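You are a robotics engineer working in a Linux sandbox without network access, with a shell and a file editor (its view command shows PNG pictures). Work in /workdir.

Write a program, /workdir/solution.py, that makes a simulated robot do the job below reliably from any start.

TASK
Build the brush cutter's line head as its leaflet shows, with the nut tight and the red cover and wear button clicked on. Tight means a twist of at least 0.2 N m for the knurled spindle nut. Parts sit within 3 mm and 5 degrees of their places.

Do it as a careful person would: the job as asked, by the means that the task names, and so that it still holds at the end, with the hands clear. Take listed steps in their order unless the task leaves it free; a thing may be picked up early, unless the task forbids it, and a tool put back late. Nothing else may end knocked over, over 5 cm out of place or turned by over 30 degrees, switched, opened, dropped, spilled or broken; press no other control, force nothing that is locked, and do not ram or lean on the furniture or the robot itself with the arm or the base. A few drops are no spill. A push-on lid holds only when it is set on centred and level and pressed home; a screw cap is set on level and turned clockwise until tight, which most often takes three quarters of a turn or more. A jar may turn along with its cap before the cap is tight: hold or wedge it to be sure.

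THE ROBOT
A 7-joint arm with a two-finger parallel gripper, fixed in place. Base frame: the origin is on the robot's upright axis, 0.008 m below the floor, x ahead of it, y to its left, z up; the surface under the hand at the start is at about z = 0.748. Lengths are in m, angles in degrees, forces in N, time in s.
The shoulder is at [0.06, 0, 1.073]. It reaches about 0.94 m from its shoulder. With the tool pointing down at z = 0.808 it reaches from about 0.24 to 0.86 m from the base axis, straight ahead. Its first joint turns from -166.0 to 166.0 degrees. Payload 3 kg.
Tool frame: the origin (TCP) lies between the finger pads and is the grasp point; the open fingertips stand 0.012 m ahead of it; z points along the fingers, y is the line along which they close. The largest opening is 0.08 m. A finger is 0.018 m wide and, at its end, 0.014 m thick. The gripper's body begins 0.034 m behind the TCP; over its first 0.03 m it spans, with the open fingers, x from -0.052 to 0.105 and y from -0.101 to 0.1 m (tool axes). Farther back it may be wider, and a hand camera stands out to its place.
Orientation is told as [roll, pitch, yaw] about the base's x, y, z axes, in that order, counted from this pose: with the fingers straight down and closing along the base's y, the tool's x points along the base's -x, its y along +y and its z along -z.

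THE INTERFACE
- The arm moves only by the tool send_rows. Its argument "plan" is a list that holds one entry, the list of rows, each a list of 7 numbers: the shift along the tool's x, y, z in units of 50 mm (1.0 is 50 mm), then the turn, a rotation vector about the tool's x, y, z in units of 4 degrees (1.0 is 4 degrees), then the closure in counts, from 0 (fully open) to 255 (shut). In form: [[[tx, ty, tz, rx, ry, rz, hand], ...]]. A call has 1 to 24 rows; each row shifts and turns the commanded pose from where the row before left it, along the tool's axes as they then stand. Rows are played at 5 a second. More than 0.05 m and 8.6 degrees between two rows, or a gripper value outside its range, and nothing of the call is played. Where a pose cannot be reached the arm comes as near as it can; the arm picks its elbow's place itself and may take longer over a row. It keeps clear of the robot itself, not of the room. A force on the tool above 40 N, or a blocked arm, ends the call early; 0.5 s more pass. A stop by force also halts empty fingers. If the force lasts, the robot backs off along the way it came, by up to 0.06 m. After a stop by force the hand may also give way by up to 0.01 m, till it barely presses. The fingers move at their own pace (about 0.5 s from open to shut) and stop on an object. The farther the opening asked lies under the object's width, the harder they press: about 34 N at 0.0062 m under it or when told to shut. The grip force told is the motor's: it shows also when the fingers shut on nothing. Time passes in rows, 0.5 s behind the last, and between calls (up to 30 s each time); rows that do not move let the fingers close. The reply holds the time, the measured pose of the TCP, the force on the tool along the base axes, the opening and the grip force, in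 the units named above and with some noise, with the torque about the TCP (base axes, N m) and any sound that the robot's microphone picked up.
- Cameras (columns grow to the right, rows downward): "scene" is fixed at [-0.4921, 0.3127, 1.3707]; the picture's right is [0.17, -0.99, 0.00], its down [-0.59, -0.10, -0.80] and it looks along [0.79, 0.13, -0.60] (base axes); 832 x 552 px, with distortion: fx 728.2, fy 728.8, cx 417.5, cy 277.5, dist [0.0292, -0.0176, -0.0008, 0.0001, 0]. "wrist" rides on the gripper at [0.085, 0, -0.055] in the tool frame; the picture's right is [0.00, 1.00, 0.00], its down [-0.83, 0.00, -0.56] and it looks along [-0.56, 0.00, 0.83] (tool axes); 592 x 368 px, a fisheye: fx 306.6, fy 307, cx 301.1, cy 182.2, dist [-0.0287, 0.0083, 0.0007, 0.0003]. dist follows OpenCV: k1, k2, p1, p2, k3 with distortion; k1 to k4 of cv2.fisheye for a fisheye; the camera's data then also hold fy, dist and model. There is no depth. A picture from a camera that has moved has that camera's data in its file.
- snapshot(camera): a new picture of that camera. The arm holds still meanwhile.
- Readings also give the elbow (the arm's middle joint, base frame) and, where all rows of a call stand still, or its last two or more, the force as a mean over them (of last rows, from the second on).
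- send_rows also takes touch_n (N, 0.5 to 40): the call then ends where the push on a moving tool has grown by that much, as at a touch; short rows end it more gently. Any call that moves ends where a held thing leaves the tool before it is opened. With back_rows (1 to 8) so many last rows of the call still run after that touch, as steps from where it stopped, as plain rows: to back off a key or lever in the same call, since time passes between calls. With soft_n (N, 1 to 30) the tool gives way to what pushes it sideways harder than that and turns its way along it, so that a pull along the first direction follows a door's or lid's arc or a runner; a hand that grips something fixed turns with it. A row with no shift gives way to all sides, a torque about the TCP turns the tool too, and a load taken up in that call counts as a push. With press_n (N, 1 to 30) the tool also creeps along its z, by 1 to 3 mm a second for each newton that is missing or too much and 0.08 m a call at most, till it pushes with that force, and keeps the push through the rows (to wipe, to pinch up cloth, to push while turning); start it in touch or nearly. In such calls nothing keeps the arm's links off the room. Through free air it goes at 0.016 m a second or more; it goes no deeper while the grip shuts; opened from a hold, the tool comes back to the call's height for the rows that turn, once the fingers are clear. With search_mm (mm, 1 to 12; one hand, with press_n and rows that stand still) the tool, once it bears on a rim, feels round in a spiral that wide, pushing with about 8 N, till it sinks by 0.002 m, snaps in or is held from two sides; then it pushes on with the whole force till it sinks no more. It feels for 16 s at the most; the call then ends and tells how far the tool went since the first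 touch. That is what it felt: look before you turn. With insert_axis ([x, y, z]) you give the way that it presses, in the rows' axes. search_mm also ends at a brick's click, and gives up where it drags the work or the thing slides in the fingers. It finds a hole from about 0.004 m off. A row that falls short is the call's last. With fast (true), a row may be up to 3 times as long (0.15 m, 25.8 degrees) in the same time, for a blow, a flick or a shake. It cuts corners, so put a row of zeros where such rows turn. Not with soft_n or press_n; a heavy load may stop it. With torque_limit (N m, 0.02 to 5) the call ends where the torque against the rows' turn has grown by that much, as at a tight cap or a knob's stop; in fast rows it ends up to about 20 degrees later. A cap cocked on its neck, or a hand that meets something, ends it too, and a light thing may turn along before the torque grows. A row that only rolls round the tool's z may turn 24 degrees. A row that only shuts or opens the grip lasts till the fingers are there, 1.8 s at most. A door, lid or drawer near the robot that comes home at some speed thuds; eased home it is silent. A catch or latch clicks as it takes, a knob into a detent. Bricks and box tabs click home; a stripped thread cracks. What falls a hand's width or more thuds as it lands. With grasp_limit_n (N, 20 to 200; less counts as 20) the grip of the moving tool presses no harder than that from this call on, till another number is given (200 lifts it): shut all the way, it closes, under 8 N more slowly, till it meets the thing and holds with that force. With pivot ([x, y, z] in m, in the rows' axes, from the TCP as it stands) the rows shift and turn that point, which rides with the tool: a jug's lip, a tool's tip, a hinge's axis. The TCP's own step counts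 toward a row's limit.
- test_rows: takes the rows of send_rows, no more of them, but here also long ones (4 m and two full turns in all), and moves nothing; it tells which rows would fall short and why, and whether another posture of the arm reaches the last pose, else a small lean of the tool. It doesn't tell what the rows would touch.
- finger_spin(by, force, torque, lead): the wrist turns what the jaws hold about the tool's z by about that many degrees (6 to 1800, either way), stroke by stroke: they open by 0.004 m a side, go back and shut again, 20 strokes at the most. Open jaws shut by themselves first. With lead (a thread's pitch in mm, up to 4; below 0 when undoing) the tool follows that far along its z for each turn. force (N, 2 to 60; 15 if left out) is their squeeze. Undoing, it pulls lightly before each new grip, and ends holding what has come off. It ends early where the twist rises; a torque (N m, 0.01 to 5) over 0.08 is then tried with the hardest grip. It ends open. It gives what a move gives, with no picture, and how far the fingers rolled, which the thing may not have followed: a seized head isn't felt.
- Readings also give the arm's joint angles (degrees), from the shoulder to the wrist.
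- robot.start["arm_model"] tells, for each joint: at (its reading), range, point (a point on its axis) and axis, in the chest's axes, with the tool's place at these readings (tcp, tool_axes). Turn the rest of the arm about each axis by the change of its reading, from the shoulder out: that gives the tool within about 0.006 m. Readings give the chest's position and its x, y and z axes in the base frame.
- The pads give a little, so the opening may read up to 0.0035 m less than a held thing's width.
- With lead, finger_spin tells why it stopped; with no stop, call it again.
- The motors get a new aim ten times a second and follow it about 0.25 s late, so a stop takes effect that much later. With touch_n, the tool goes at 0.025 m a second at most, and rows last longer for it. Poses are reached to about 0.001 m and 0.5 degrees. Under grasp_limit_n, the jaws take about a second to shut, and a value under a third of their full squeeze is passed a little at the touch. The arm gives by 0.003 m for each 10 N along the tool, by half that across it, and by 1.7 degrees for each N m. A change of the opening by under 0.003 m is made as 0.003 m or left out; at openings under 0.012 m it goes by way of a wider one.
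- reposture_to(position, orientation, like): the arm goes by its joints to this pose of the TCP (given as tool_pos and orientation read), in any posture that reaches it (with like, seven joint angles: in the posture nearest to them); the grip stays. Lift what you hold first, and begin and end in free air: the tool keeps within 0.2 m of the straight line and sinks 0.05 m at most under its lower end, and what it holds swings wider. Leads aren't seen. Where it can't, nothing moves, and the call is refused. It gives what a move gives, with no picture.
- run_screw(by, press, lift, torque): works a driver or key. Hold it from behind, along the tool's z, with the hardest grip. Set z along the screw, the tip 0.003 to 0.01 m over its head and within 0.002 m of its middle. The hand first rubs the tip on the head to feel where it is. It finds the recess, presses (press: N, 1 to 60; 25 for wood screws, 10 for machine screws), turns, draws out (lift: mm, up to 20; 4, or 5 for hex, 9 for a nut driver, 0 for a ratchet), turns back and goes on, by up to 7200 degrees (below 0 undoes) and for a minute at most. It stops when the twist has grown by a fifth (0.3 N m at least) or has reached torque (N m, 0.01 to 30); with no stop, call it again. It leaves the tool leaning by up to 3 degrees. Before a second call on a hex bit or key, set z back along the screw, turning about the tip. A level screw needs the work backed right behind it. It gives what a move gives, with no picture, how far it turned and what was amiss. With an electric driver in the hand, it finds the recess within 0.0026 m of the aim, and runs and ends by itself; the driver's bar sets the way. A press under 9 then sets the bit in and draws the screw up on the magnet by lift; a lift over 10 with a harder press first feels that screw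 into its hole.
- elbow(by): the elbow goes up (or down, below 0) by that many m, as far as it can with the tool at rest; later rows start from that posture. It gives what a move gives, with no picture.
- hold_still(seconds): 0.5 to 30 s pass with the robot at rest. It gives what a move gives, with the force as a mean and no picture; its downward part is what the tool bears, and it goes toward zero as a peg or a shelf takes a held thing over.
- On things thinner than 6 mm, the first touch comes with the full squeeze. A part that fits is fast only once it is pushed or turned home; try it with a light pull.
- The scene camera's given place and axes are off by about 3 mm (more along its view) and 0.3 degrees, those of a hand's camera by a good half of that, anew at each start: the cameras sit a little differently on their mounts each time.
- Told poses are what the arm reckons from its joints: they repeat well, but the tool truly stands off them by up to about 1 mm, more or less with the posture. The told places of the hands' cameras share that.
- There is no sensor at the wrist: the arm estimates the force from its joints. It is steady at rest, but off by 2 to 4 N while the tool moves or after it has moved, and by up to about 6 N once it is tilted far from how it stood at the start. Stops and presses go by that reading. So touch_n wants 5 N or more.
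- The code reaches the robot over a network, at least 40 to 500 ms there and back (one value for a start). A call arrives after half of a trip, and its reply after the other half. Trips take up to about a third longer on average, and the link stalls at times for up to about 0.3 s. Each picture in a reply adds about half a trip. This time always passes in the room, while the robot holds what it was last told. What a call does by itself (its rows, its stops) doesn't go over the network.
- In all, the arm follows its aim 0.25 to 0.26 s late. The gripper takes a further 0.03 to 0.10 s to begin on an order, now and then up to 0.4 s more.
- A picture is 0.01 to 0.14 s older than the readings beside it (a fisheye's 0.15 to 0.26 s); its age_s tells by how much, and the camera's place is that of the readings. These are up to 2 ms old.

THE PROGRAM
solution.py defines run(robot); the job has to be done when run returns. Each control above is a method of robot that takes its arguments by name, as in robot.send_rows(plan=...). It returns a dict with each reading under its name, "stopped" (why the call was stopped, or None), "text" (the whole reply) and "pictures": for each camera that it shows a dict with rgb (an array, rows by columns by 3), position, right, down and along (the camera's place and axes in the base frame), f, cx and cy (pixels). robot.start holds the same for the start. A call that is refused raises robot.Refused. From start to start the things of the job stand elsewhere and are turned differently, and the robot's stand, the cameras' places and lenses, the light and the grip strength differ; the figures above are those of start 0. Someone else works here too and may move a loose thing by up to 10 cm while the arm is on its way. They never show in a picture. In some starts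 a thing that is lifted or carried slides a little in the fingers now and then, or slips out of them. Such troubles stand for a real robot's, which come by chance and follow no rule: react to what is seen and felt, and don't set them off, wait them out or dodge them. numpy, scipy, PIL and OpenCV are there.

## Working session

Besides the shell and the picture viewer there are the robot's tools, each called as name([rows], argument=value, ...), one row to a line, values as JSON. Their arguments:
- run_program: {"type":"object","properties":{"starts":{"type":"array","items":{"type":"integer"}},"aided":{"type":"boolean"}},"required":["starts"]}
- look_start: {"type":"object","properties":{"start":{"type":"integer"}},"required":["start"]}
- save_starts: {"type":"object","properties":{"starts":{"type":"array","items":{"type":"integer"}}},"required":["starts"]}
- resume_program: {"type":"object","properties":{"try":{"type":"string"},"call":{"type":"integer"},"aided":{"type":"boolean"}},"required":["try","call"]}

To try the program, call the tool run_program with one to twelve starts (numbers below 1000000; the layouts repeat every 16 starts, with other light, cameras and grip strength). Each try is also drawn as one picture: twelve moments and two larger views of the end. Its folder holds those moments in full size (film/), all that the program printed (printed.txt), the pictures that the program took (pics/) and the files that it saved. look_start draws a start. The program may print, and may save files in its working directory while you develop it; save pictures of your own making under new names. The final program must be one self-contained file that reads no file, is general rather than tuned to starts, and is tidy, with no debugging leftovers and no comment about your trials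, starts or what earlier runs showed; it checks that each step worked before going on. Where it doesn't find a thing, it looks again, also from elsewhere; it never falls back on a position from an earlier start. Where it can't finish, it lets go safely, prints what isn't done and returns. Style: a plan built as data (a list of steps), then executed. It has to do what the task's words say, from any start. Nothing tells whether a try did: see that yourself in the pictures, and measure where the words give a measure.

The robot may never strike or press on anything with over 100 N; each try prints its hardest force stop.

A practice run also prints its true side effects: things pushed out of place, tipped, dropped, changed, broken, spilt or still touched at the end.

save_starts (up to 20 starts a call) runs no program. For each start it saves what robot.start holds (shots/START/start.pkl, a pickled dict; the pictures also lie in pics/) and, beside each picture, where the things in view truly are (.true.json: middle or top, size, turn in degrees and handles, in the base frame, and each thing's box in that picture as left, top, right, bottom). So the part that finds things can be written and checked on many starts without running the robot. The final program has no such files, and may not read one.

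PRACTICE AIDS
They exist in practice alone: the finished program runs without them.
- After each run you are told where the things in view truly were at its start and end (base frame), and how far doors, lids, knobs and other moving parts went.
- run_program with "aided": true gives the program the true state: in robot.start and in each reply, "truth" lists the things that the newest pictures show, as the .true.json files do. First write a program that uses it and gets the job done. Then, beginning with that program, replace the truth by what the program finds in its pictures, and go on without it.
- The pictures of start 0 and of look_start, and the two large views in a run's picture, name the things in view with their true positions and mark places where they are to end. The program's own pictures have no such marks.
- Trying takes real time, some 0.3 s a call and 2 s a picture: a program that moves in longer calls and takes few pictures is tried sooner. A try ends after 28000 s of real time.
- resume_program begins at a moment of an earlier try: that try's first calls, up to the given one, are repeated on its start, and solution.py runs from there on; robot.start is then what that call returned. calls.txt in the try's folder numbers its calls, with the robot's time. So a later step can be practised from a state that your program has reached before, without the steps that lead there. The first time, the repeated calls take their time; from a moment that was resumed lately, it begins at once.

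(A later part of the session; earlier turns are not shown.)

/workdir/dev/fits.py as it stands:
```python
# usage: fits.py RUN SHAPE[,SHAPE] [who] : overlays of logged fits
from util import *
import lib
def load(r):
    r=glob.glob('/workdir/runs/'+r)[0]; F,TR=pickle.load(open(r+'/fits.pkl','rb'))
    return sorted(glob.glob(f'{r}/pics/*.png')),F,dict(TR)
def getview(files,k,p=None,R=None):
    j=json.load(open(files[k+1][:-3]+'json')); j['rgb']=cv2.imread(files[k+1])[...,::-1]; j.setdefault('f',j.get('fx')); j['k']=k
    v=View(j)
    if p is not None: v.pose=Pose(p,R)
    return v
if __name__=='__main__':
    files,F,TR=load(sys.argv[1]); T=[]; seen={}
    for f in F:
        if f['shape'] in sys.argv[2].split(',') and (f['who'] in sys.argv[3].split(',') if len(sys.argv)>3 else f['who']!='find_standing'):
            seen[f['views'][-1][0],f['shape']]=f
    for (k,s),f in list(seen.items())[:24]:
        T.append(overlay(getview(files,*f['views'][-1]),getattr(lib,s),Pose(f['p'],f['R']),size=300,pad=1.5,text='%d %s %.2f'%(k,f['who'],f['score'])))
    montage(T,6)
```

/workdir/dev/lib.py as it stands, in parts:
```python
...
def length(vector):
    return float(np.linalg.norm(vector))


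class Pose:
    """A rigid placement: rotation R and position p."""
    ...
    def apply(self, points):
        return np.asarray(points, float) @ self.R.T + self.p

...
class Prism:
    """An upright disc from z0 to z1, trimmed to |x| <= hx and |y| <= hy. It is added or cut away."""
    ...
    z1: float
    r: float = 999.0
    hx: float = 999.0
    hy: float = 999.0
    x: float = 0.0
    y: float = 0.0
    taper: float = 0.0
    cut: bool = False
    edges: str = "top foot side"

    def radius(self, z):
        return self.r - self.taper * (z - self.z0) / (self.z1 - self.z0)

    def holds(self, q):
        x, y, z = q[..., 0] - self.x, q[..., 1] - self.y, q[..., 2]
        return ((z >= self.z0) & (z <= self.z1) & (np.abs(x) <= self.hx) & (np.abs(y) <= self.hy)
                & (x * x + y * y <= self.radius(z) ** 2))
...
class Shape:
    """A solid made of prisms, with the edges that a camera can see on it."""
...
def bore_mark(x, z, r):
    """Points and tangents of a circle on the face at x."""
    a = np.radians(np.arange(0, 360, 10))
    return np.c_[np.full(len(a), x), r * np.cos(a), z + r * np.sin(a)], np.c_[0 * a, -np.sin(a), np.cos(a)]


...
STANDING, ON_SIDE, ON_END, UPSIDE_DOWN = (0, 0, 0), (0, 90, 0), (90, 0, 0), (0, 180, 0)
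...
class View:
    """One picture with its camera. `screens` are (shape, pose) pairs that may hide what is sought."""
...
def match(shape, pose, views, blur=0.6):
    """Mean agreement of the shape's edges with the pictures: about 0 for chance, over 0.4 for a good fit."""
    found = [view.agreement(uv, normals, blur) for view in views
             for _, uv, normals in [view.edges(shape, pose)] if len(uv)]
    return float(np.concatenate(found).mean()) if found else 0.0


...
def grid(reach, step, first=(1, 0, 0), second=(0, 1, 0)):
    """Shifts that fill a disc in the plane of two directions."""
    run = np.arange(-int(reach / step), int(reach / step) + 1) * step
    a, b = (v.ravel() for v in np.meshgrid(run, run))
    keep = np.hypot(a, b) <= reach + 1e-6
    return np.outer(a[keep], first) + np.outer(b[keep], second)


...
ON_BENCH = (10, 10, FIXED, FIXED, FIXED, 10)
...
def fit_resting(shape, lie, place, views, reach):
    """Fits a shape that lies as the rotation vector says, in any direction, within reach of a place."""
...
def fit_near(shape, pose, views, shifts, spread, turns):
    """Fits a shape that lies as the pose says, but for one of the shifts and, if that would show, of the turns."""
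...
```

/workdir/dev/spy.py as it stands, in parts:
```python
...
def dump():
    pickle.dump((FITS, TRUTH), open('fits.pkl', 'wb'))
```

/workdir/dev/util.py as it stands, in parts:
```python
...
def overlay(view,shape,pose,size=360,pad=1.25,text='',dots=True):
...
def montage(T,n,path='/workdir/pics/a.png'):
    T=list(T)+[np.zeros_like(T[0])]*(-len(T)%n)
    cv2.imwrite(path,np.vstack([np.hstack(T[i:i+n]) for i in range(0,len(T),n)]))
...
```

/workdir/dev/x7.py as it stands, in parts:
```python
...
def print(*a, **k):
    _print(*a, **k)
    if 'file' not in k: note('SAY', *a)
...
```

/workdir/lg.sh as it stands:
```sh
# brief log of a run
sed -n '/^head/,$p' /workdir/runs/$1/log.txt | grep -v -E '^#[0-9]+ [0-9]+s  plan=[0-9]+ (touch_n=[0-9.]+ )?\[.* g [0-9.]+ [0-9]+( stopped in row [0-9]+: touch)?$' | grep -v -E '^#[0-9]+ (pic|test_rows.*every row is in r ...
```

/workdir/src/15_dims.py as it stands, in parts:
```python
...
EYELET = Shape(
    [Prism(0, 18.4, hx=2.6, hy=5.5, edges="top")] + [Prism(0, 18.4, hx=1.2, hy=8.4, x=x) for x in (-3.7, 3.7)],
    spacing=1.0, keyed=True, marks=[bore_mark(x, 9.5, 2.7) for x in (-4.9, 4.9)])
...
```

run_program(starts=[7,8,9,10,11,12,13,14], aided=true)

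```text
start 7: the program ran to its end; ended at 615 s after 376 calls; force stops 0; side effects: none; picture: runs/019_start7/film.png
truly, at the start (base frame, m): grass cup middle [0.236, 0.441, 0.737], turned -87.0 degrees; drive plate middle [0.408, 0.353, 0.737], turned 54.0 degrees; spool housing middle [0.392, 0.535, 0.749], turned -57.0 degrees; line eyelet middle [0.286, 0.49, 0.74], turned 169.0 degrees; line eyelet middle [0.572, 0.274, 0.74], turned -164.0 degrees; bump spring middle [0.445, 0.428, 0.741], turned -139.0 degrees; wound line spool middle [0.686, 0.169, 0.75], turned 161.0 degrees; bump knob middle [0.654, 0.293, 0.745], turned -34.0 degrees; knurled spindle nut middle [0.479, 0.596, 0.742], turned -113.0 degrees; spool cover middle [0.792, 0.235, 0.741], turned -30.0 degrees; wear button middle [0.703, 0.374, 0.738], turned 103.0 degrees
truly, at the end (base frame, m): spool housing middle [0.553, 0.388, 0.814], turned -41.0 degrees; line eyelet middle [0.587, 0.36, 0.821], turned 139.0 degrees; line eyelet middle [0.52, 0.417, 0.821], turned 139.0 degrees; bump knob middle [0.554, 0.388, 0.841], turned -4.0 degrees; spool cover middle [0.553, 0.388, 0.836], turned -7.0 degrees; wear button middle [0.554, 0.388, 0.857], turned -47.0 degrees; line head leaflet middle [0.726, 0.58, 0.863], turned -39.0 degrees
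Trying to fit the spool cover: it slipped out of the fingers.
The line head is built.

start 8: the program ran to its end; ended at 692 s after 411 calls; force stops 0; side effects: none; picture: runs/019_start8/film.png
truly, at the start (base frame, m): grass cup middle [0.096, 0.552, 0.738], turned -94.0 degrees; drive plate middle [0.007, 0.37, 0.738], turned 83.0 degrees; spool housing middle [0.12, 0.428, 0.75], turned -5.0 degrees; line eyelet middle [0.344, 0.658, 0.742], turned 19.0 degrees; line eyelet middle [0.016, 0.629, 0.742], turned 66.0 degrees; bump spring middle [0.412, 0.6, 0.743], turned 53.0 degrees; wound line spool middle [0.513, 0.353, 0.751], turned -54.0 degrees; bump knob middle [0.202, 0.58, 0.746], turned 86.0 degrees; knurled spindle nut middle [0.478, 0.569, 0.743], turned -117.0 degrees; spool cover middle [0.353, 0.386, 0.742], turned -170.0 degrees; wear button middle [0.472, 0.452, 0.74], turned 95.0 degrees; line head leaflet middle [0.357, 0.797, 0.865], turned -10.0 degrees
truly, at the end (base frame, m): spool housing middle [0.305, 0.52, 0.815], turned -5.0 degrees; line eyelet middle [0.261, 0.524, 0.823], turned -5.0 degrees; line eyelet middle [0.349, 0.517, 0.823], turned -5.0 degrees; bump knob middle [0.305, 0.521, 0.843], turned 142.0 degrees; spool cover middle [0.305, 0.52, 0.837], turned -161.0 degrees; wear button middle [0.305, 0.521, 0.859], turned 110.0 degrees; line head leaflet middle [0.357, 0.797, 0.865], turned -10.0 degrees
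Trying to fit the grass cup: it slipped out of the fingers.
Trying to fit the spool cover: it slipped out of the fingers.
The line head is built.

start 9: the program ran to its end; ended at 732 s after 388 calls; force stops 0; side effects: none; picture: runs/019_start9/film.png
truly, at the start (base frame, m): grass cup middle [0.393, 0.398, 0.74], turned -129.0 degrees; drive plate middle [0.092, 0.62, 0.74], turned -52.0 degrees; spool housing middle [0.091, 0.477, 0.752], turned -35.0 degrees; line eyelet middle [-0.008, 0.409, 0.743], turned -35.0 degrees; line eyelet middle [0.115, 0.765, 0.743], turned 153.0 degrees; bump spring middle [0.202, 0.464, 0.744], turned -48.0 degrees; wound line spool middle [0.431, 0.525, 0.753], turned 154.0 degrees; bump knob middle [0.267, 0.466, 0.748], turned -81.0 degrees; knurled spindle nut middle [0.192, 0.533, 0.745], turned 87.0 degrees; spool cover middle [0.57, 0.571, 0.744], turned 168.0 degrees; wear button middle [0.492, 0.415, 0.741], turned 62.0 degrees
truly, at the end (base frame, m): spool housing middle [0.295, 0.578, 0.817], turned -3.0 degrees; line eyelet middle [0.339, 0.575, 0.824], turned -3.0 degrees; line eyelet middle [0.251, 0.581, 0.824], turned 176.0 degrees; bump knob middle [0.295, 0.579, 0.844], turned -85.0 degrees; spool cover middle [0.295, 0.578, 0.839], turned -176.0 degrees; wear button middle [0.295, 0.579, 0.86], turned 89.0 degrees; line head leaflet middle [0.389, 0.817, 0.866], turned -6.0 degrees
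Trying to fit the bump spring: it slipped out of the fingers.
The line head is built.

start 10: the program ran to its end; ended at 1694 s after 842 calls; force stops 0; side effects: none; picture: runs/019_start10/film.png
truly, at the start (base frame, m): grass cup middle [0.259, -0.438, 0.738], turned 7.0 degrees; drive plate middle [0.269, -0.328, 0.738], turned 40.0 degrees; spool housing middle [0.427, -0.414, 0.75], turned -168.0 degrees; line eyelet middle [0.466, -0.317, 0.741], turned 35.0 degrees; line eyelet middle [0.282, -0.205, 0.741], turned 98.0 degrees; bump spring middle [0.356, -0.548, 0.742], turned -25.0 degrees; wound line spool middle [0.074, -0.5, 0.751], turned 52.0 degrees; bump knob middle [0.07, -0.645, 0.746], turned -139.0 degrees; knurled spindle nut middle [0.212, -0.365, 0.743], turned 102.0 degrees; spool cover middle [0.03, -0.778, 0.742], turned 60.0 degrees; wear button middle [0.157, -0.619, 0.739], turned 124.0 degrees
truly, at the end (base frame, m): spool housing middle [0.225, -0.525, 0.815], turned -135.0 degrees; bump spring middle [0.324, -0.369, 0.742], turned -65.0 degrees; wound line spool middle [0.074, -0.5, 0.751], turned 52.0 degrees; bump knob middle [0.07, -0.645, 0.746], turned -139.0 degrees; spool cover middle [0.03, -0.778, 0.742], turned 60.0 degrees; wear button middle [0.157, -0.619, 0.739], turned 124.0 degrees; cylinder head middle [-0.068, -0.834, 0.746], turned -135.0 degrees; cylinder barrel middle [-0.144, -0.906, 0.756], turned -135.0 degrees; base gasket middle [-0.149, -0.731, 0.747], turned -135.0 degrees; line head leaflet middle [0.38, -0.757, 0.864], turned -129.0 degrees; top end leaflet middle [-0.068, -1.193, 0.864], turned -135.0 degrees
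truly, parts that move: door lever turns from 0 (shut) to 40 (open) degrees: -0 at the start, -0 to -0 on the way, -0 at the end
Trying to fit the first eyelet: it does not go down on its seat.
Trying to fit the first eyelet: it is nowhere to be seen.
Trying to fit the second eyelet: it is nowhere to be seen.
Trying to fit the second eyelet: it is nowhere to be seen.
Trying to fit the second eyelet: it is nowhere to be seen.
Trying to fit the second eyelet: it is nowhere to be seen.
Trying to fit the second eyelet: it is nowhere to be seen.
Trying to fit the second eyelet: it is nowhere to be seen.
Trying to fit the second eyelet: it is nowhere to be seen.
Not done: fit the second eyelet, fit the bump spring, fit the line spool, fit the bump knob, fit the spool cover, fit the wear button.

start 11: the program ran to its end; ended at 877 s after 505 calls; force stops 0; side effects: none; picture: runs/019_start11/film.png
truly, at the start (base frame, m): grass cup middle [0.126, 0.637, 0.751], turned -66.0 degrees; drive plate middle [-0.015, 0.721, 0.751], turned -175.0 degrees; spool housing middle [0.093, 0.477, 0.763], turned -26.0 degrees; line eyelet middle [0.239, 0.461, 0.754], turned -93.0 degrees; line eyelet middle [0.044, 0.771, 0.754], turned 128.0 degrees; bump spring middle [0.37, 0.498, 0.755], turned -51.0 degrees; wound line spool middle [0.452, 0.627, 0.764], turned 119.0 degrees; bump knob middle [0.405, 0.39, 0.759], turned -128.0 degrees; knurled spindle nut middle [0.083, 0.38, 0.756], turned 27.0 degrees; spool cover middle [0.525, 0.5, 0.755], turned -173.0 degrees; wear button middle [0.325, 0.409, 0.752], turned 124.0 degrees; base gasket middle [0.668, 0.41, 0.76], turned 0.0 degrees; copper head gasket middle [0.758, 0.41, 0.76], turned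 0.0 degrees; cylinder head middle [0.683, 0.54, 0.759], turned 0.0 degrees
truly, at the end (base frame, m): spool housing middle [0.258, 0.529, 0.828], turned -1.0 degrees; line eyelet middle [0.214, 0.53, 0.835], turned -1.0 degrees; bump knob middle [0.258, 0.53, 0.855], turned -108.0 degrees; spool cover middle [0.258, 0.529, 0.85], turned -153.0 degrees; wear button middle [0.258, 0.53, 0.871], turned 152.0 degrees; line head leaflet middle [0.295, 0.808, 0.877], turned -2.0 degrees
Trying to fit the second eyelet: it slipped out of the fingers.
Trying to fit the second eyelet: it slipped out of the fingers.
Trying to fit the second eyelet: it slipped out of the fingers.
The line head is built.

start 12: the program ran to its end; ended at 659 s after 396 calls; force stops 0; side effects: none; picture: runs/019_start12/film.png
truly, at the start (base frame, m): grass cup middle [0.642, 0.193, 0.742], turned -175.0 degrees; drive plate middle [0.622, 0.463, 0.742], turned 57.0 degrees; spool housing middle [0.43, 0.491, 0.754], turned -35.0 degrees; line eyelet middle [0.401, 0.356, 0.745], turned 152.0 degrees; line eyelet middle [0.292, 0.382, 0.745], turned -53.0 degrees; bump spring middle [0.559, 0.085, 0.746], turned -128.0 degrees; wound line spool middle [0.49, 0.36, 0.755], turned -67.0 degrees; bump knob middle [0.469, 0.227, 0.75], turned 125.0 degrees; knurled spindle nut middle [0.591, 0.603, 0.747], turned 23.0 degrees; spool cover middle [0.762, 0.112, 0.746], turned 112.0 degrees; wear button middle [0.685, -0.014, 0.743], turned 122.0 degrees
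truly, at the end (base frame, m): spool housing middle [0.613, 0.313, 0.819], turned -47.0 degrees; line eyelet middle [0.583, 0.346, 0.826], turned -48.0 degrees; bump knob middle [0.614, 0.314, 0.847], turned 128.0 degrees; spool cover middle [0.613, 0.313, 0.841], turned 135.0 degrees; wear button middle [0.614, 0.314, 0.862], turned 126.0 degrees; line head leaflet middle [0.85, 0.47, 0.869], turned -46.0 degrees
Trying to fit the bump spring: it slipped out of the fingers.
The line head is built.

start 13: the program ran to its end; ended at 667 s after 363 calls; force stops 0; side effects: none; picture: runs/019_start13/film.png
truly, at the start (base frame, m): grass cup middle [0.073, 0.468, 0.749], turned -60.0 degrees; drive plate middle [-0.047, 0.426, 0.749], turned -156.0 degrees; spool housing middle [0.258, 0.442, 0.761], turned 175.0 degrees; line eyelet middle [-0.071, 0.658, 0.752], turned -172.0 degrees; line eyelet middle [-0.005, 0.507, 0.752], turned 16.0 degrees; bump spring middle [0.529, 0.543, 0.753], turned -18.0 degrees; wound line spool middle [0.476, 0.445, 0.762], turned -87.0 degrees; bump knob middle [0.071, 0.633, 0.757], turned 139.0 degrees; knurled spindle nut middle [0.367, 0.505, 0.754], turned 157.0 degrees; spool cover middle [0.395, 0.655, 0.753], turned 70.0 degrees; wear button middle [0.114, 0.544, 0.75], turned -10.0 degrees
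truly, at the end (base frame, m): spool housing middle [0.227, 0.585, 0.826], turned 179.0 degrees; line eyelet middle [0.182, 0.587, 0.834], turned 179.0 degrees; line eyelet middle [0.271, 0.585, 0.834], turned -1.0 degrees; bump knob middle [0.227, 0.586, 0.854], turned 118.0 degrees; spool cover middle [0.227, 0.585, 0.848], turned 89.0 degrees; wear button middle [0.227, 0.586, 0.869], turned -1.0 degrees; line head leaflet middle [0.173, 0.839, 0.876], turned 1.0 degrees
The line head is built.

start 14: the program ran to its end; ended at 841 s after 485 calls; force stops 0; side effects: none; picture: runs/019_start14/film.png
truly, at the start (base frame, m): grass cup middle [0.654, 0.211, 0.741], turned 31.0 degrees; drive plate middle [0.599, 0.504, 0.741], turned 60.0 degrees; spool housing middle [0.492, 0.406, 0.753], turned 140.0 degrees; line eyelet middle [0.418, 0.356, 0.745], turned -99.0 degrees; line eyelet middle [0.797, 0.225, 0.745], turned -95.0 degrees; bump spring middle [0.509, 0.249, 0.746], turned 53.0 degrees; wound line spool middle [0.747, 0.167, 0.754], turned -122.0 degrees; bump knob middle [0.64, 0.076, 0.749], turned -21.0 degrees; knurled spindle nut middle [0.634, 0.421, 0.746], turned 69.0 degrees; spool cover middle [0.87, 0.075, 0.745], turned -5.0 degrees; wear button middle [0.866, 0.323, 0.743], turned 139.0 degrees
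truly, at the end (base frame, m): spool housing middle [0.689, 0.315, 0.818], turned 141.0 degrees; line eyelet middle [0.655, 0.343, 0.826], turned -39.0 degrees; bump knob middle [0.69, 0.316, 0.846], turned -3.0 degrees; spool cover middle [0.689, 0.316, 0.84], turned 13.0 degrees; wear button middle [0.866, 0.323, 0.743], turned 139.0 degrees; line head leaflet middle [0.911, 0.481, 0.868], turned -39.0 degrees
Trying to fit the second eyelet: the fingers cannot get at it.
Trying to fit the second eyelet: the fingers cannot get at it.
Trying to fit the wear button: the arm met something on its way.
Trying to fit the wear button: the arm met something on its way.
Trying to fit the wear button: the arm met something on its way.
Trying to fit the wear button: the arm met something on its way.
Trying to fit the wear button: the arm met something on its way.
Trying to fit the wear button: the arm met something on its way.
Trying to fit the wear button: the fingers cannot get at it.
Not done: fit the wear button.
```

```bash
cd /workdir; python3 dev/sum.py 019
```

```text
7: cup pla hou nut T0.33 p2 eye eye p2 spr spo kno cov !it slipped out of the! DROP[281. 34. 44.] S U:cov[280. 36. 10.] tilt 0 pic 71 cov but
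8: cup !it slipped out of the! DROP[-211. 14. 44.] S U:cup[-210. 13. 6.] tilt 0 pic 26 cup slid3.2 pla eye hou nut T0.62 eye p2 eye spr spo kno cov !it slipped out of the! DROP[ 42. -96. 170.] S U:cov[ 43. -111. 10.] tilt 0 pic 80 cov but
9: cup pla hou nut T0.36 eye p2 eye spr !it slipped out of the! DROP[ -81. -105. 44.] S U:spr[ -86. -114. 10.] tilt 0 pic 58 spr spo kno cov but
10: cup p5 pla spr hou nut T0.42 S eye/t90/l33 eye slid1.4 !it does not go down on! p45 eye eye S U:eye[-160. 63. 8.] tilt 90 pic 73 !it is nowhere to be se! S U:eye[-160. 63. 8.] tilt 90 pic 116 U:eye[-267. -186. 9.] tilt 0 pic 116 eye S !it is nowhere to be se! S !it is nowhere to be se! S !it is nowhere to be se! S !it is nowhere to be se! S !it is nowhere to be se! S !it is nowhere to be se! S !it is nowhere to be se!
11: cup pla eye/l12 hou nut T0.31 eye eye/l36 eye !it slipped out of the! DROP[-12. 5. 115.] S U:eye[-143. 11. 6.] tilt 90 pic 55 eye/t90 !it slipped out of the! DROP[-159. 5. 49.] S U:eye[-132. -17. 9.] tilt 90 pic 74 U:but[154. -84. 8.] tilt 0 pic 74 eye/t90 !it slipped out of the! DROP[-146. -62. 52.] S U:eye[-151. -18. 10.] tilt 0 pic 81 U:but[154. -84. 8.] tilt 0 pic 81 eye eye spr spo kno cov but S U:but[154. -84. 8.] tilt 0 pic 114 but
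12: cup pla slid1.2 hou nut/l12 nut T0.37 eye p3 eye spr !it slipped out of the! DROP[ 60. -106. 44.] S spr spo kno cov but
13: cup pla hou nut T0.32 eye p3 eye p2 spr spo kno cov but
14: cup pla hou nut T0.31 eye p7 !the fingers cannot get! !the fingers cannot get! eye/l-24 eye spr slid1.6 spo kno cov/l12 cov but/l36 !the arm met something! but/l-36 !the arm met something! but/l-36 !the arm met something! but/l36 !the arm met something! but/l-36 !the arm met something! but/l-36 !the arm met something! !the fingers cannot get!
```

```bash
cd /workdir && sh lg.sh 019_start10 | grep -E 'EXAMINE|TAKE|UNKNOWN|SAY|INSPECT first|bias|slip' | cut -c1-150 | head -44; echo; grep -E 'TAKE (wear|sec)|passed its|EXAMINE' runs/019_start14/log.txt | cut -c1-200 | head -14
```

```text
EXAMINE bump spring 17 [-77. 107.  10.] 0.47 tilt 0
EXAMINE first eyelet 19 [-361.  288.    9.] 0.30 tilt 0
EXAMINE first eyelet 21 [-266. -187.    9.] 0.32 tilt 0
EXAMINE first eyelet 23 [-318.   23.    9.] 0.21 tilt 0
EXAMINE first eyelet 25 [  21. -223.    9.] 0.20 tilt 0
EXAMINE second eyelet 27 [-361.  288.    9.] 0.29 tilt 0
EXAMINE second eyelet 29 [-266. -187.    9.] 0.38 tilt 0
TAKE grass cup [-86. -39.  -0.] tilt 0 lean 0 twist -24 w 57 cost 2
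  bias 31 0.64 [-0.33  0.07  0.68  0.   -0.45 -0.  ] true [-1.4  0.1 -0. ] 0
  slip 32 0.54 [-0.07  0.12 -0.19 -0.   -0.   -0.  ] true [-0.8 -0.  -0.2] 0
TAKE drive plate [-171. -110.   -0.] tilt 0 lean 0 twist -27 w 44 cost 5
  bias 36 0.94 [-0.01  0.3   0.04 -0.    0.2   0.  ] true [-0.1 -0.4 -0.1] 0
  slip 37 0.85 [-0.1   0.2  -0.43 -0.    0.05  0.  ] true [0.6 0.2 0.1] 0
TAKE bump spring [-77. 107.  -0.] tilt 0 lean 0 twist 52 w 22 cost 14
  bias 41 0.44 [-0.69  0.25 -0.5   0.   -0.02  0.  ] true [-0.6  0.4  0.3] 0
TAKE spool housing [-222.   64.    0.] tilt 0 lean 0 twist -73 w 4 cost 10
  bias 43 0.64 [-0.61  0.36  0.17 -0.   -0.27 -0.  ] true [-0.4 -0.5  0.2] 0
  slip 44 0.66 [-0.07 -0.33  0.19  0.    0.32 -0.  ] true [0.3 0.2 0.9] 0
TAKE spindle nut [-105. -123.   -0.] tilt 0 lean 0 twist -3 w 25 cost 0
  bias 48 0.66 [-0.47  0.12  0.39 -0.    0.14  0.  ] true [ 0.5 -0.1 -0.4] 0
  slip 49 0.52 [ 0.04  0.24 -0.02  0.   -0.16  0.  ] true [ 0.4 -0.2  0.2] 0
EXAMINE first eyelet 61 [-362.  293.    8.] 0.27 tilt 0
EXAMINE first eyelet 63 [-304.   97.    9.] 0.38 tilt 90
TAKE first eyelet [-308.   89.    8.] tilt 90 lean 33 twist 157 w 10 cost 49
  bias 65 0.29 [ 0.5   0.37 -0.89  0.    0.    0.  ] true [ 1.5 -0.2 -1.5] 0
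TAKE first eyelet [-240.   80.    0.] tilt 0 lean 0 twist 43 w 10 cost 9
  bias 67 0.21 [-0.32  0.58  1.81  0.   -0.03 -0.  ] true [-2.   0.1  1.4] 90
  slip 68 0.29 [ 0.08 -0.23  1.37 -0.    0.02  0.  ] true [-2.3  0.5  1.3] 90
SAY Trying to fit the first eyelet: it does not go down on its seat.
TAKE first eyelet [-160.   60.    0.] tilt 0 lean 0 twist 10 w 10 cost 6
TAKE first eyelet [-160.   65.   -0.] tilt 0 lean 0 twist 8 w 10 cost 5
  UNKNOWN line eyelet [-160.   63.    8.] tilt 90 pic 73
EXAMINE first eyelet 75 [-159.   62.    8.] 0.29 tilt 90
EXAMINE first eyelet 83 [-160.   62.    8.] 0.34 tilt 90
EXAMINE first eyelet 85 [422.  -9.   5.] 0.14 tilt 90
EXAMINE first eyelet 87 [ 173. -230.    8.] 0.16 tilt 90
EXAMINE first eyelet 89 [  22. -223.    9.] 0.09 tilt 0
SAY Trying to fit the first eyelet: it is nowhere to be seen.
EXAMINE bump spring 97 [-181.  -40.   10.] 0.49 tilt 0
EXAMINE first eyelet 99 [-266. -187.    9.] 0.34 tilt 0
EXAMINE first eyelet 101 [ 165. -230.    9.] 0.17 tilt 0
EXAMINE first eyelet 103 [-158.   59.    9.] 0.19 tilt 0
EXAMINE first eyelet 105 [427. 165.   9.] 0.07 tilt 0
EXAMINE second eyelet 107 [-266. -187.    9.] 0.32 tilt 0

EXAMINE bump spring 17 [ -93. -167.   10.] 0.56 tilt 0
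EXAMINE first eyelet 19 [-231. -146.    9.] 0.39 tilt 0
EXAMINE second eyelet 21 [142.   2.   9.] 0.23 tilt 0
EXAMINE second eyelet 23 [  32. -225.    9.] 0.15 tilt 0
EXAMINE second eyelet 25 [  75. -219.    9.] 0.14 tilt 0
EXAMINE second eyelet 27 [ 145. -225.    9.] 0.42 tilt 0
EXAMINE second eyelet 62 [237.  29.   9.] 0.57 tilt 0
TAKE second eyelet [237.  29.   0.] tilt 0 lean -24 twist 155 w 10 cost 39
TAKE second eyelet [ 200. -160.   -0.] tilt 0 lean 0 twist 45 w 10 cost 10
TAKE wear button [130. 120.  -0.] tilt 0 lean 36 twist 8 w 33 cost 51
TAKE wear button [130. 122.  -0.] tilt 0 lean -36 twist 188 w 33 cost 67
TAKE wear button [130. 121.  -0.] tilt 0 lean -36 twist 158 w 33 cost 102
TAKE wear button [130. 121.  -0.] tilt 0 lean 36 twist 8 w 33 cost 109
TAKE wear button [130. 121.  -0.] tilt 0 lean -36 twist 188 w 33 cost 128
```

View /workdir/runs/019_start14/film.png

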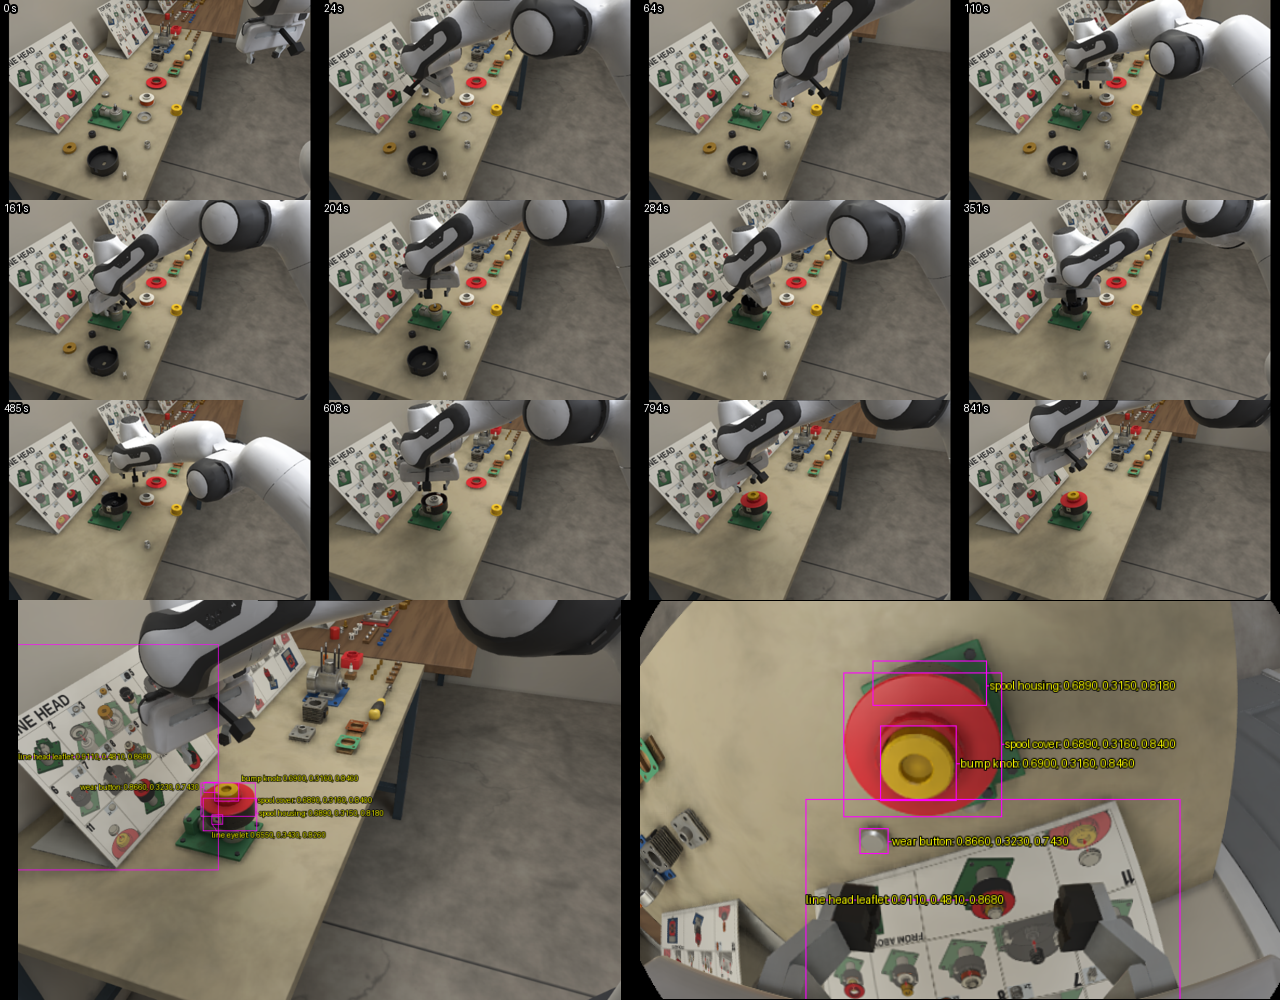

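```bash
cd /workdir/dev && grep -A2 'TAKE wear' ../runs/019_start14/log.txt | grep stopped | cut -c1-200 | head -2; cat > t14.py <<'EOF'
from fits import *
T=[]
for r,ks in (('019_start10',(19,21,63,64,65,66,75)),('019_start14',(19,27,62))):
    files,F,TR=load(r)
    for k in ks:
        f=max([f for f in F if f['shape']=='EYELET' and f['views'][-1][0]==k],key=lambda f:f['score'])
        v=getview(files,*f['views'][-1])
        T.append(np.vstack([overlay(v,EYELET,Pose(f['p'],f['R']),size=240,pad=1.8,text='%d %.2f'%(k,f['score']),dots=d) for d in (0,1)]))
montage(T,5)
EOF
python3 t14.py
```

```text
(no output)
```

View /workdir/pics/a.png

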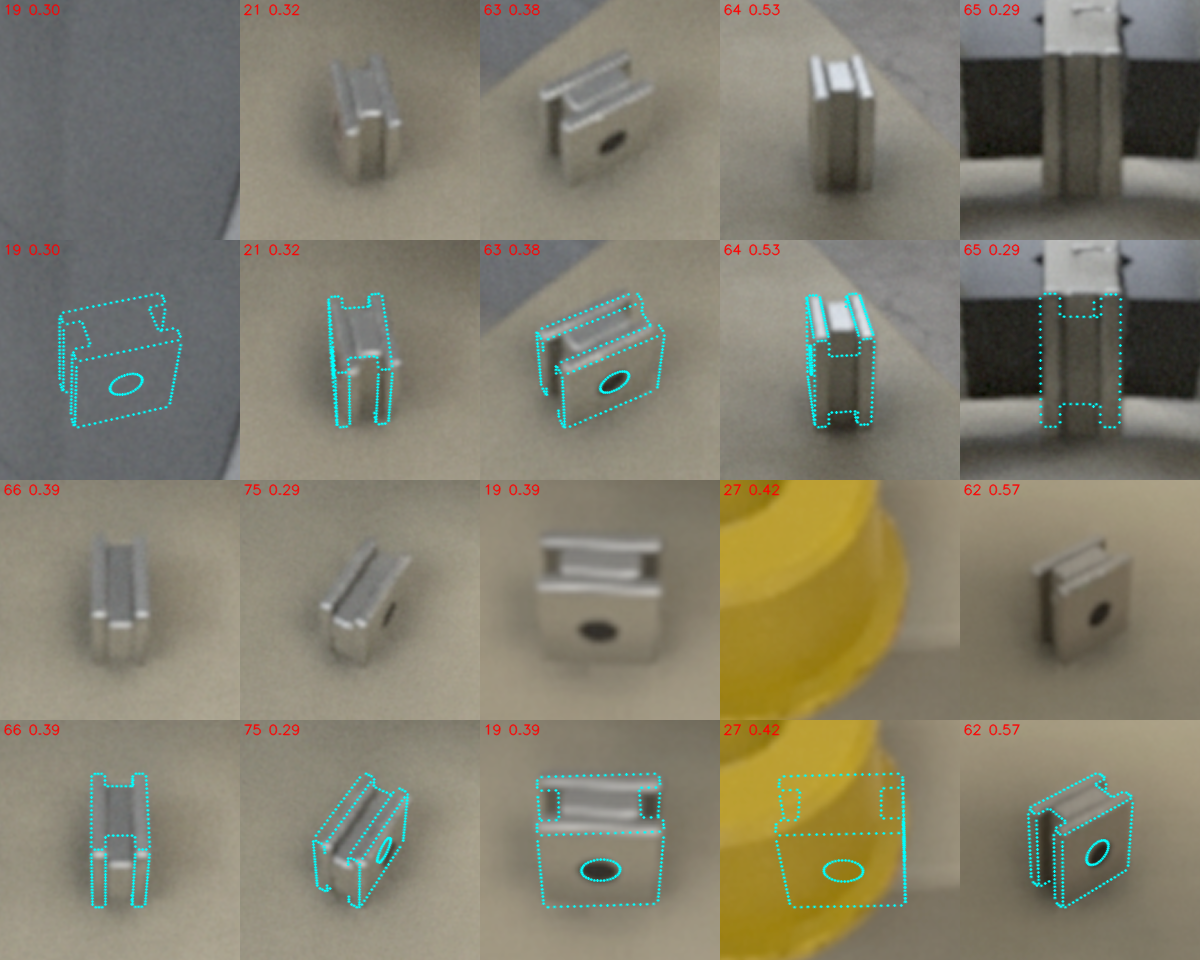

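```bash
cd /workdir/dev && grep -A4 'TAKE wear' ../runs/019_start14/log.txt | grep -E '^#' | cut -c1-300 | head -3; cat > t15.py <<'EOF'
# collect examinations with truth
from fits import *
D=[]
for r in sorted(glob.glob('/workdir/runs/0*/fits.pkl')):
    r=r.split('/')[-2]
    if r<'013': continue
    files,F,TR=load(r); seen=set()
    G=[f for f in F if f['shape']=='GEAR_HEAD']
    if not G: continue
    head=Pose(G[-1]['p'],G[-1]['R'])
    for l in open(f'/workdir/runs/{r}/log.txt'):
        if l.startswith('EXAMINE') and ('eyelet' in l or 'spring' in l):
            k=int(l.split()[3]); pt=head.apply([float(x) for x in l.split('[')[1].split(']')[0].split()])
            f=[f for f in F if f['views'][-1][0]==k][0]; name='line eyelet' if 'eyelet' in l else 'bump spring'
            t=[x for x in TR[k] if length(np.array(x['centre'])*1000-pt)<16]
            lab='none' if not t else t[0]['name'].split()[-1] if t[0]['name']!=name else 'stand' if t[0]['tilt']%180<10 else 'face' if t[0]['centre'][2]*1000-head.p[2]<7 else 'edge'
            D.append((r,k,name,lab,np.array([*pt[:2],head.p[2]]),[(getview(files,*v).picture,v[1],v[2]) for v in f['views']]))
pickle.dump(D,open('/tmp/exam.pkl','wb')); 
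import collections; print(collections.Counter((d[2],d[3]) for d in D))
EOF
python3 t15.py; cat > t16.py <<'EOF'
from util import *
import lib,collections
from multiprocessing import Pool
D=[d for d in pickle.load(open('/tmp/exam.pkl','rb')) if d[2]=='line eyelet']
def mk(e,hx=2.6,h=18.4,hy=8.4): return Shape([Prism(0, h, hx=hx, hy=5.5, edges=e)] + [Prism(0, h, hx=1.2, hy=hy, x=x) for x in (-3.7, 3.7)],spacing=1.0, keyed=True, marks=[bore_mark(x, 9.5, 2.7) for x in (-4.9, 4.9)])
def one(d):
    V=[]
    for pic,p,R in d[5]: v=View(pic); v.pose=Pose(p,R); V.append(v)
    out=[]
    for lie in (STANDING,ON_SIDE,ON_END):
        pose=fit_resting(EYELET,lie,d[4],V,10); row=[match(EYELET,pose,V)]
        for S in SS: row.append(np.mean([fit_near(S,pose,[v],grid(2,.4),ON_BENCH,(-6,-3,0,3,6))[0] for v in V]))
        out.append(row)
    return np.array(out).T
SS=[mk('top'),mk('top foot')]
R=Pool(2).map(one,D)
for m in range(len(SS)+1):
    print('method',m)
    for lab in sorted({d[3] for d in D}):
        A=np.array([r[m] for r,d in zip(R,D) if d[3]==lab])
        if lab in('stand','face','edge'):
            i=('stand','face','edge').index(lab); mar=A[:,i]-np.delete(A,i,1).max(1)
            print('  ',lab,len(A),'score',np.sort(A[:,i])[:5],'med %.2f'%np.median(A[:,i]),'margin',np.sort(mar)[:5],'med %.2f'%np.median(mar))
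        else: print('  ',lab,len(A),np.sort(A.max(1))[::-1][:5])
EOF
time python3 t16.py
```

```text
#408 704s  plan=14 [864.5, 323.1, 809.5] [-0.2, -35.9, 30.3] F [-1.9, 0.4, -0.6] Tz -0.07 g 48.9 0
#409 pic 92
#410 705s  plan=2 [866.2, 324.0, 786.6] [-0.1, -35.5, 30.2] F [-3.1, -2.3, -0.6] Tz 0.11 g 48.9 0 the forearm leant on something, up to 43 N stopped in row 2: the arm was blocked (forearm on something outside); the commanded pose is now the measured one
Counter({('line eyelet', 'stand'): 72, ('line eyelet', 'none'): 52, ('bump spring', 'stand'): 23, ('line eyelet', 'edge'): 17, ('line eyelet', 'face'): 1})
method 0
   edge 17 score [0.28 0.28 0.28 0.29 0.29] med 0.30 margin [0.07 0.1  0.1  0.1  0.1 ] med 0.11
   face 1 score [0.53] med 0.53 margin [0.39] med 0.39
   none 52 [0.33 0.3  0.29 0.29 0.28]
   stand 72 score [0.32 0.32 0.33 0.34 0.36] med 0.52 margin [-0.1  -0.08 -0.06 -0.06 -0.03] med 0.19
method 1
   edge 17 score [0.41 0.41 0.41 0.41 0.42] med 0.43 margin [0.13 0.13 0.14 0.14 0.14] med 0.17
   face 1 score [0.57] med 0.57 margin [0.41] med 0.41
   none 52 [0.36 0.33 0.33 0.33 0.32]
   stand 72 score [0.47 0.48 0.48 0.48 0.49] med 0.55 margin [0.07 0.1  0.1  0.1  0.1 ] med 0.16
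method 2
   edge 17 score [0.4  0.4  0.41 0.41 0.41] med 0.42 margin [0.12 0.12 0.13 0.13 0.13] med 0.16
   face 1 score [0.55] med 0.55 margin [0.39] med 0.39
   none 52 [0.35 0.33 0.32 0.32 0.31]
   stand 72 score [0.47 0.47 0.48 0.48 0.49] med 0.54 margin [0.09 0.1  0.11 0.11 0.11] med 0.17
real	0m51.602s
user	1m37.640s
sys	0m0.479s
```

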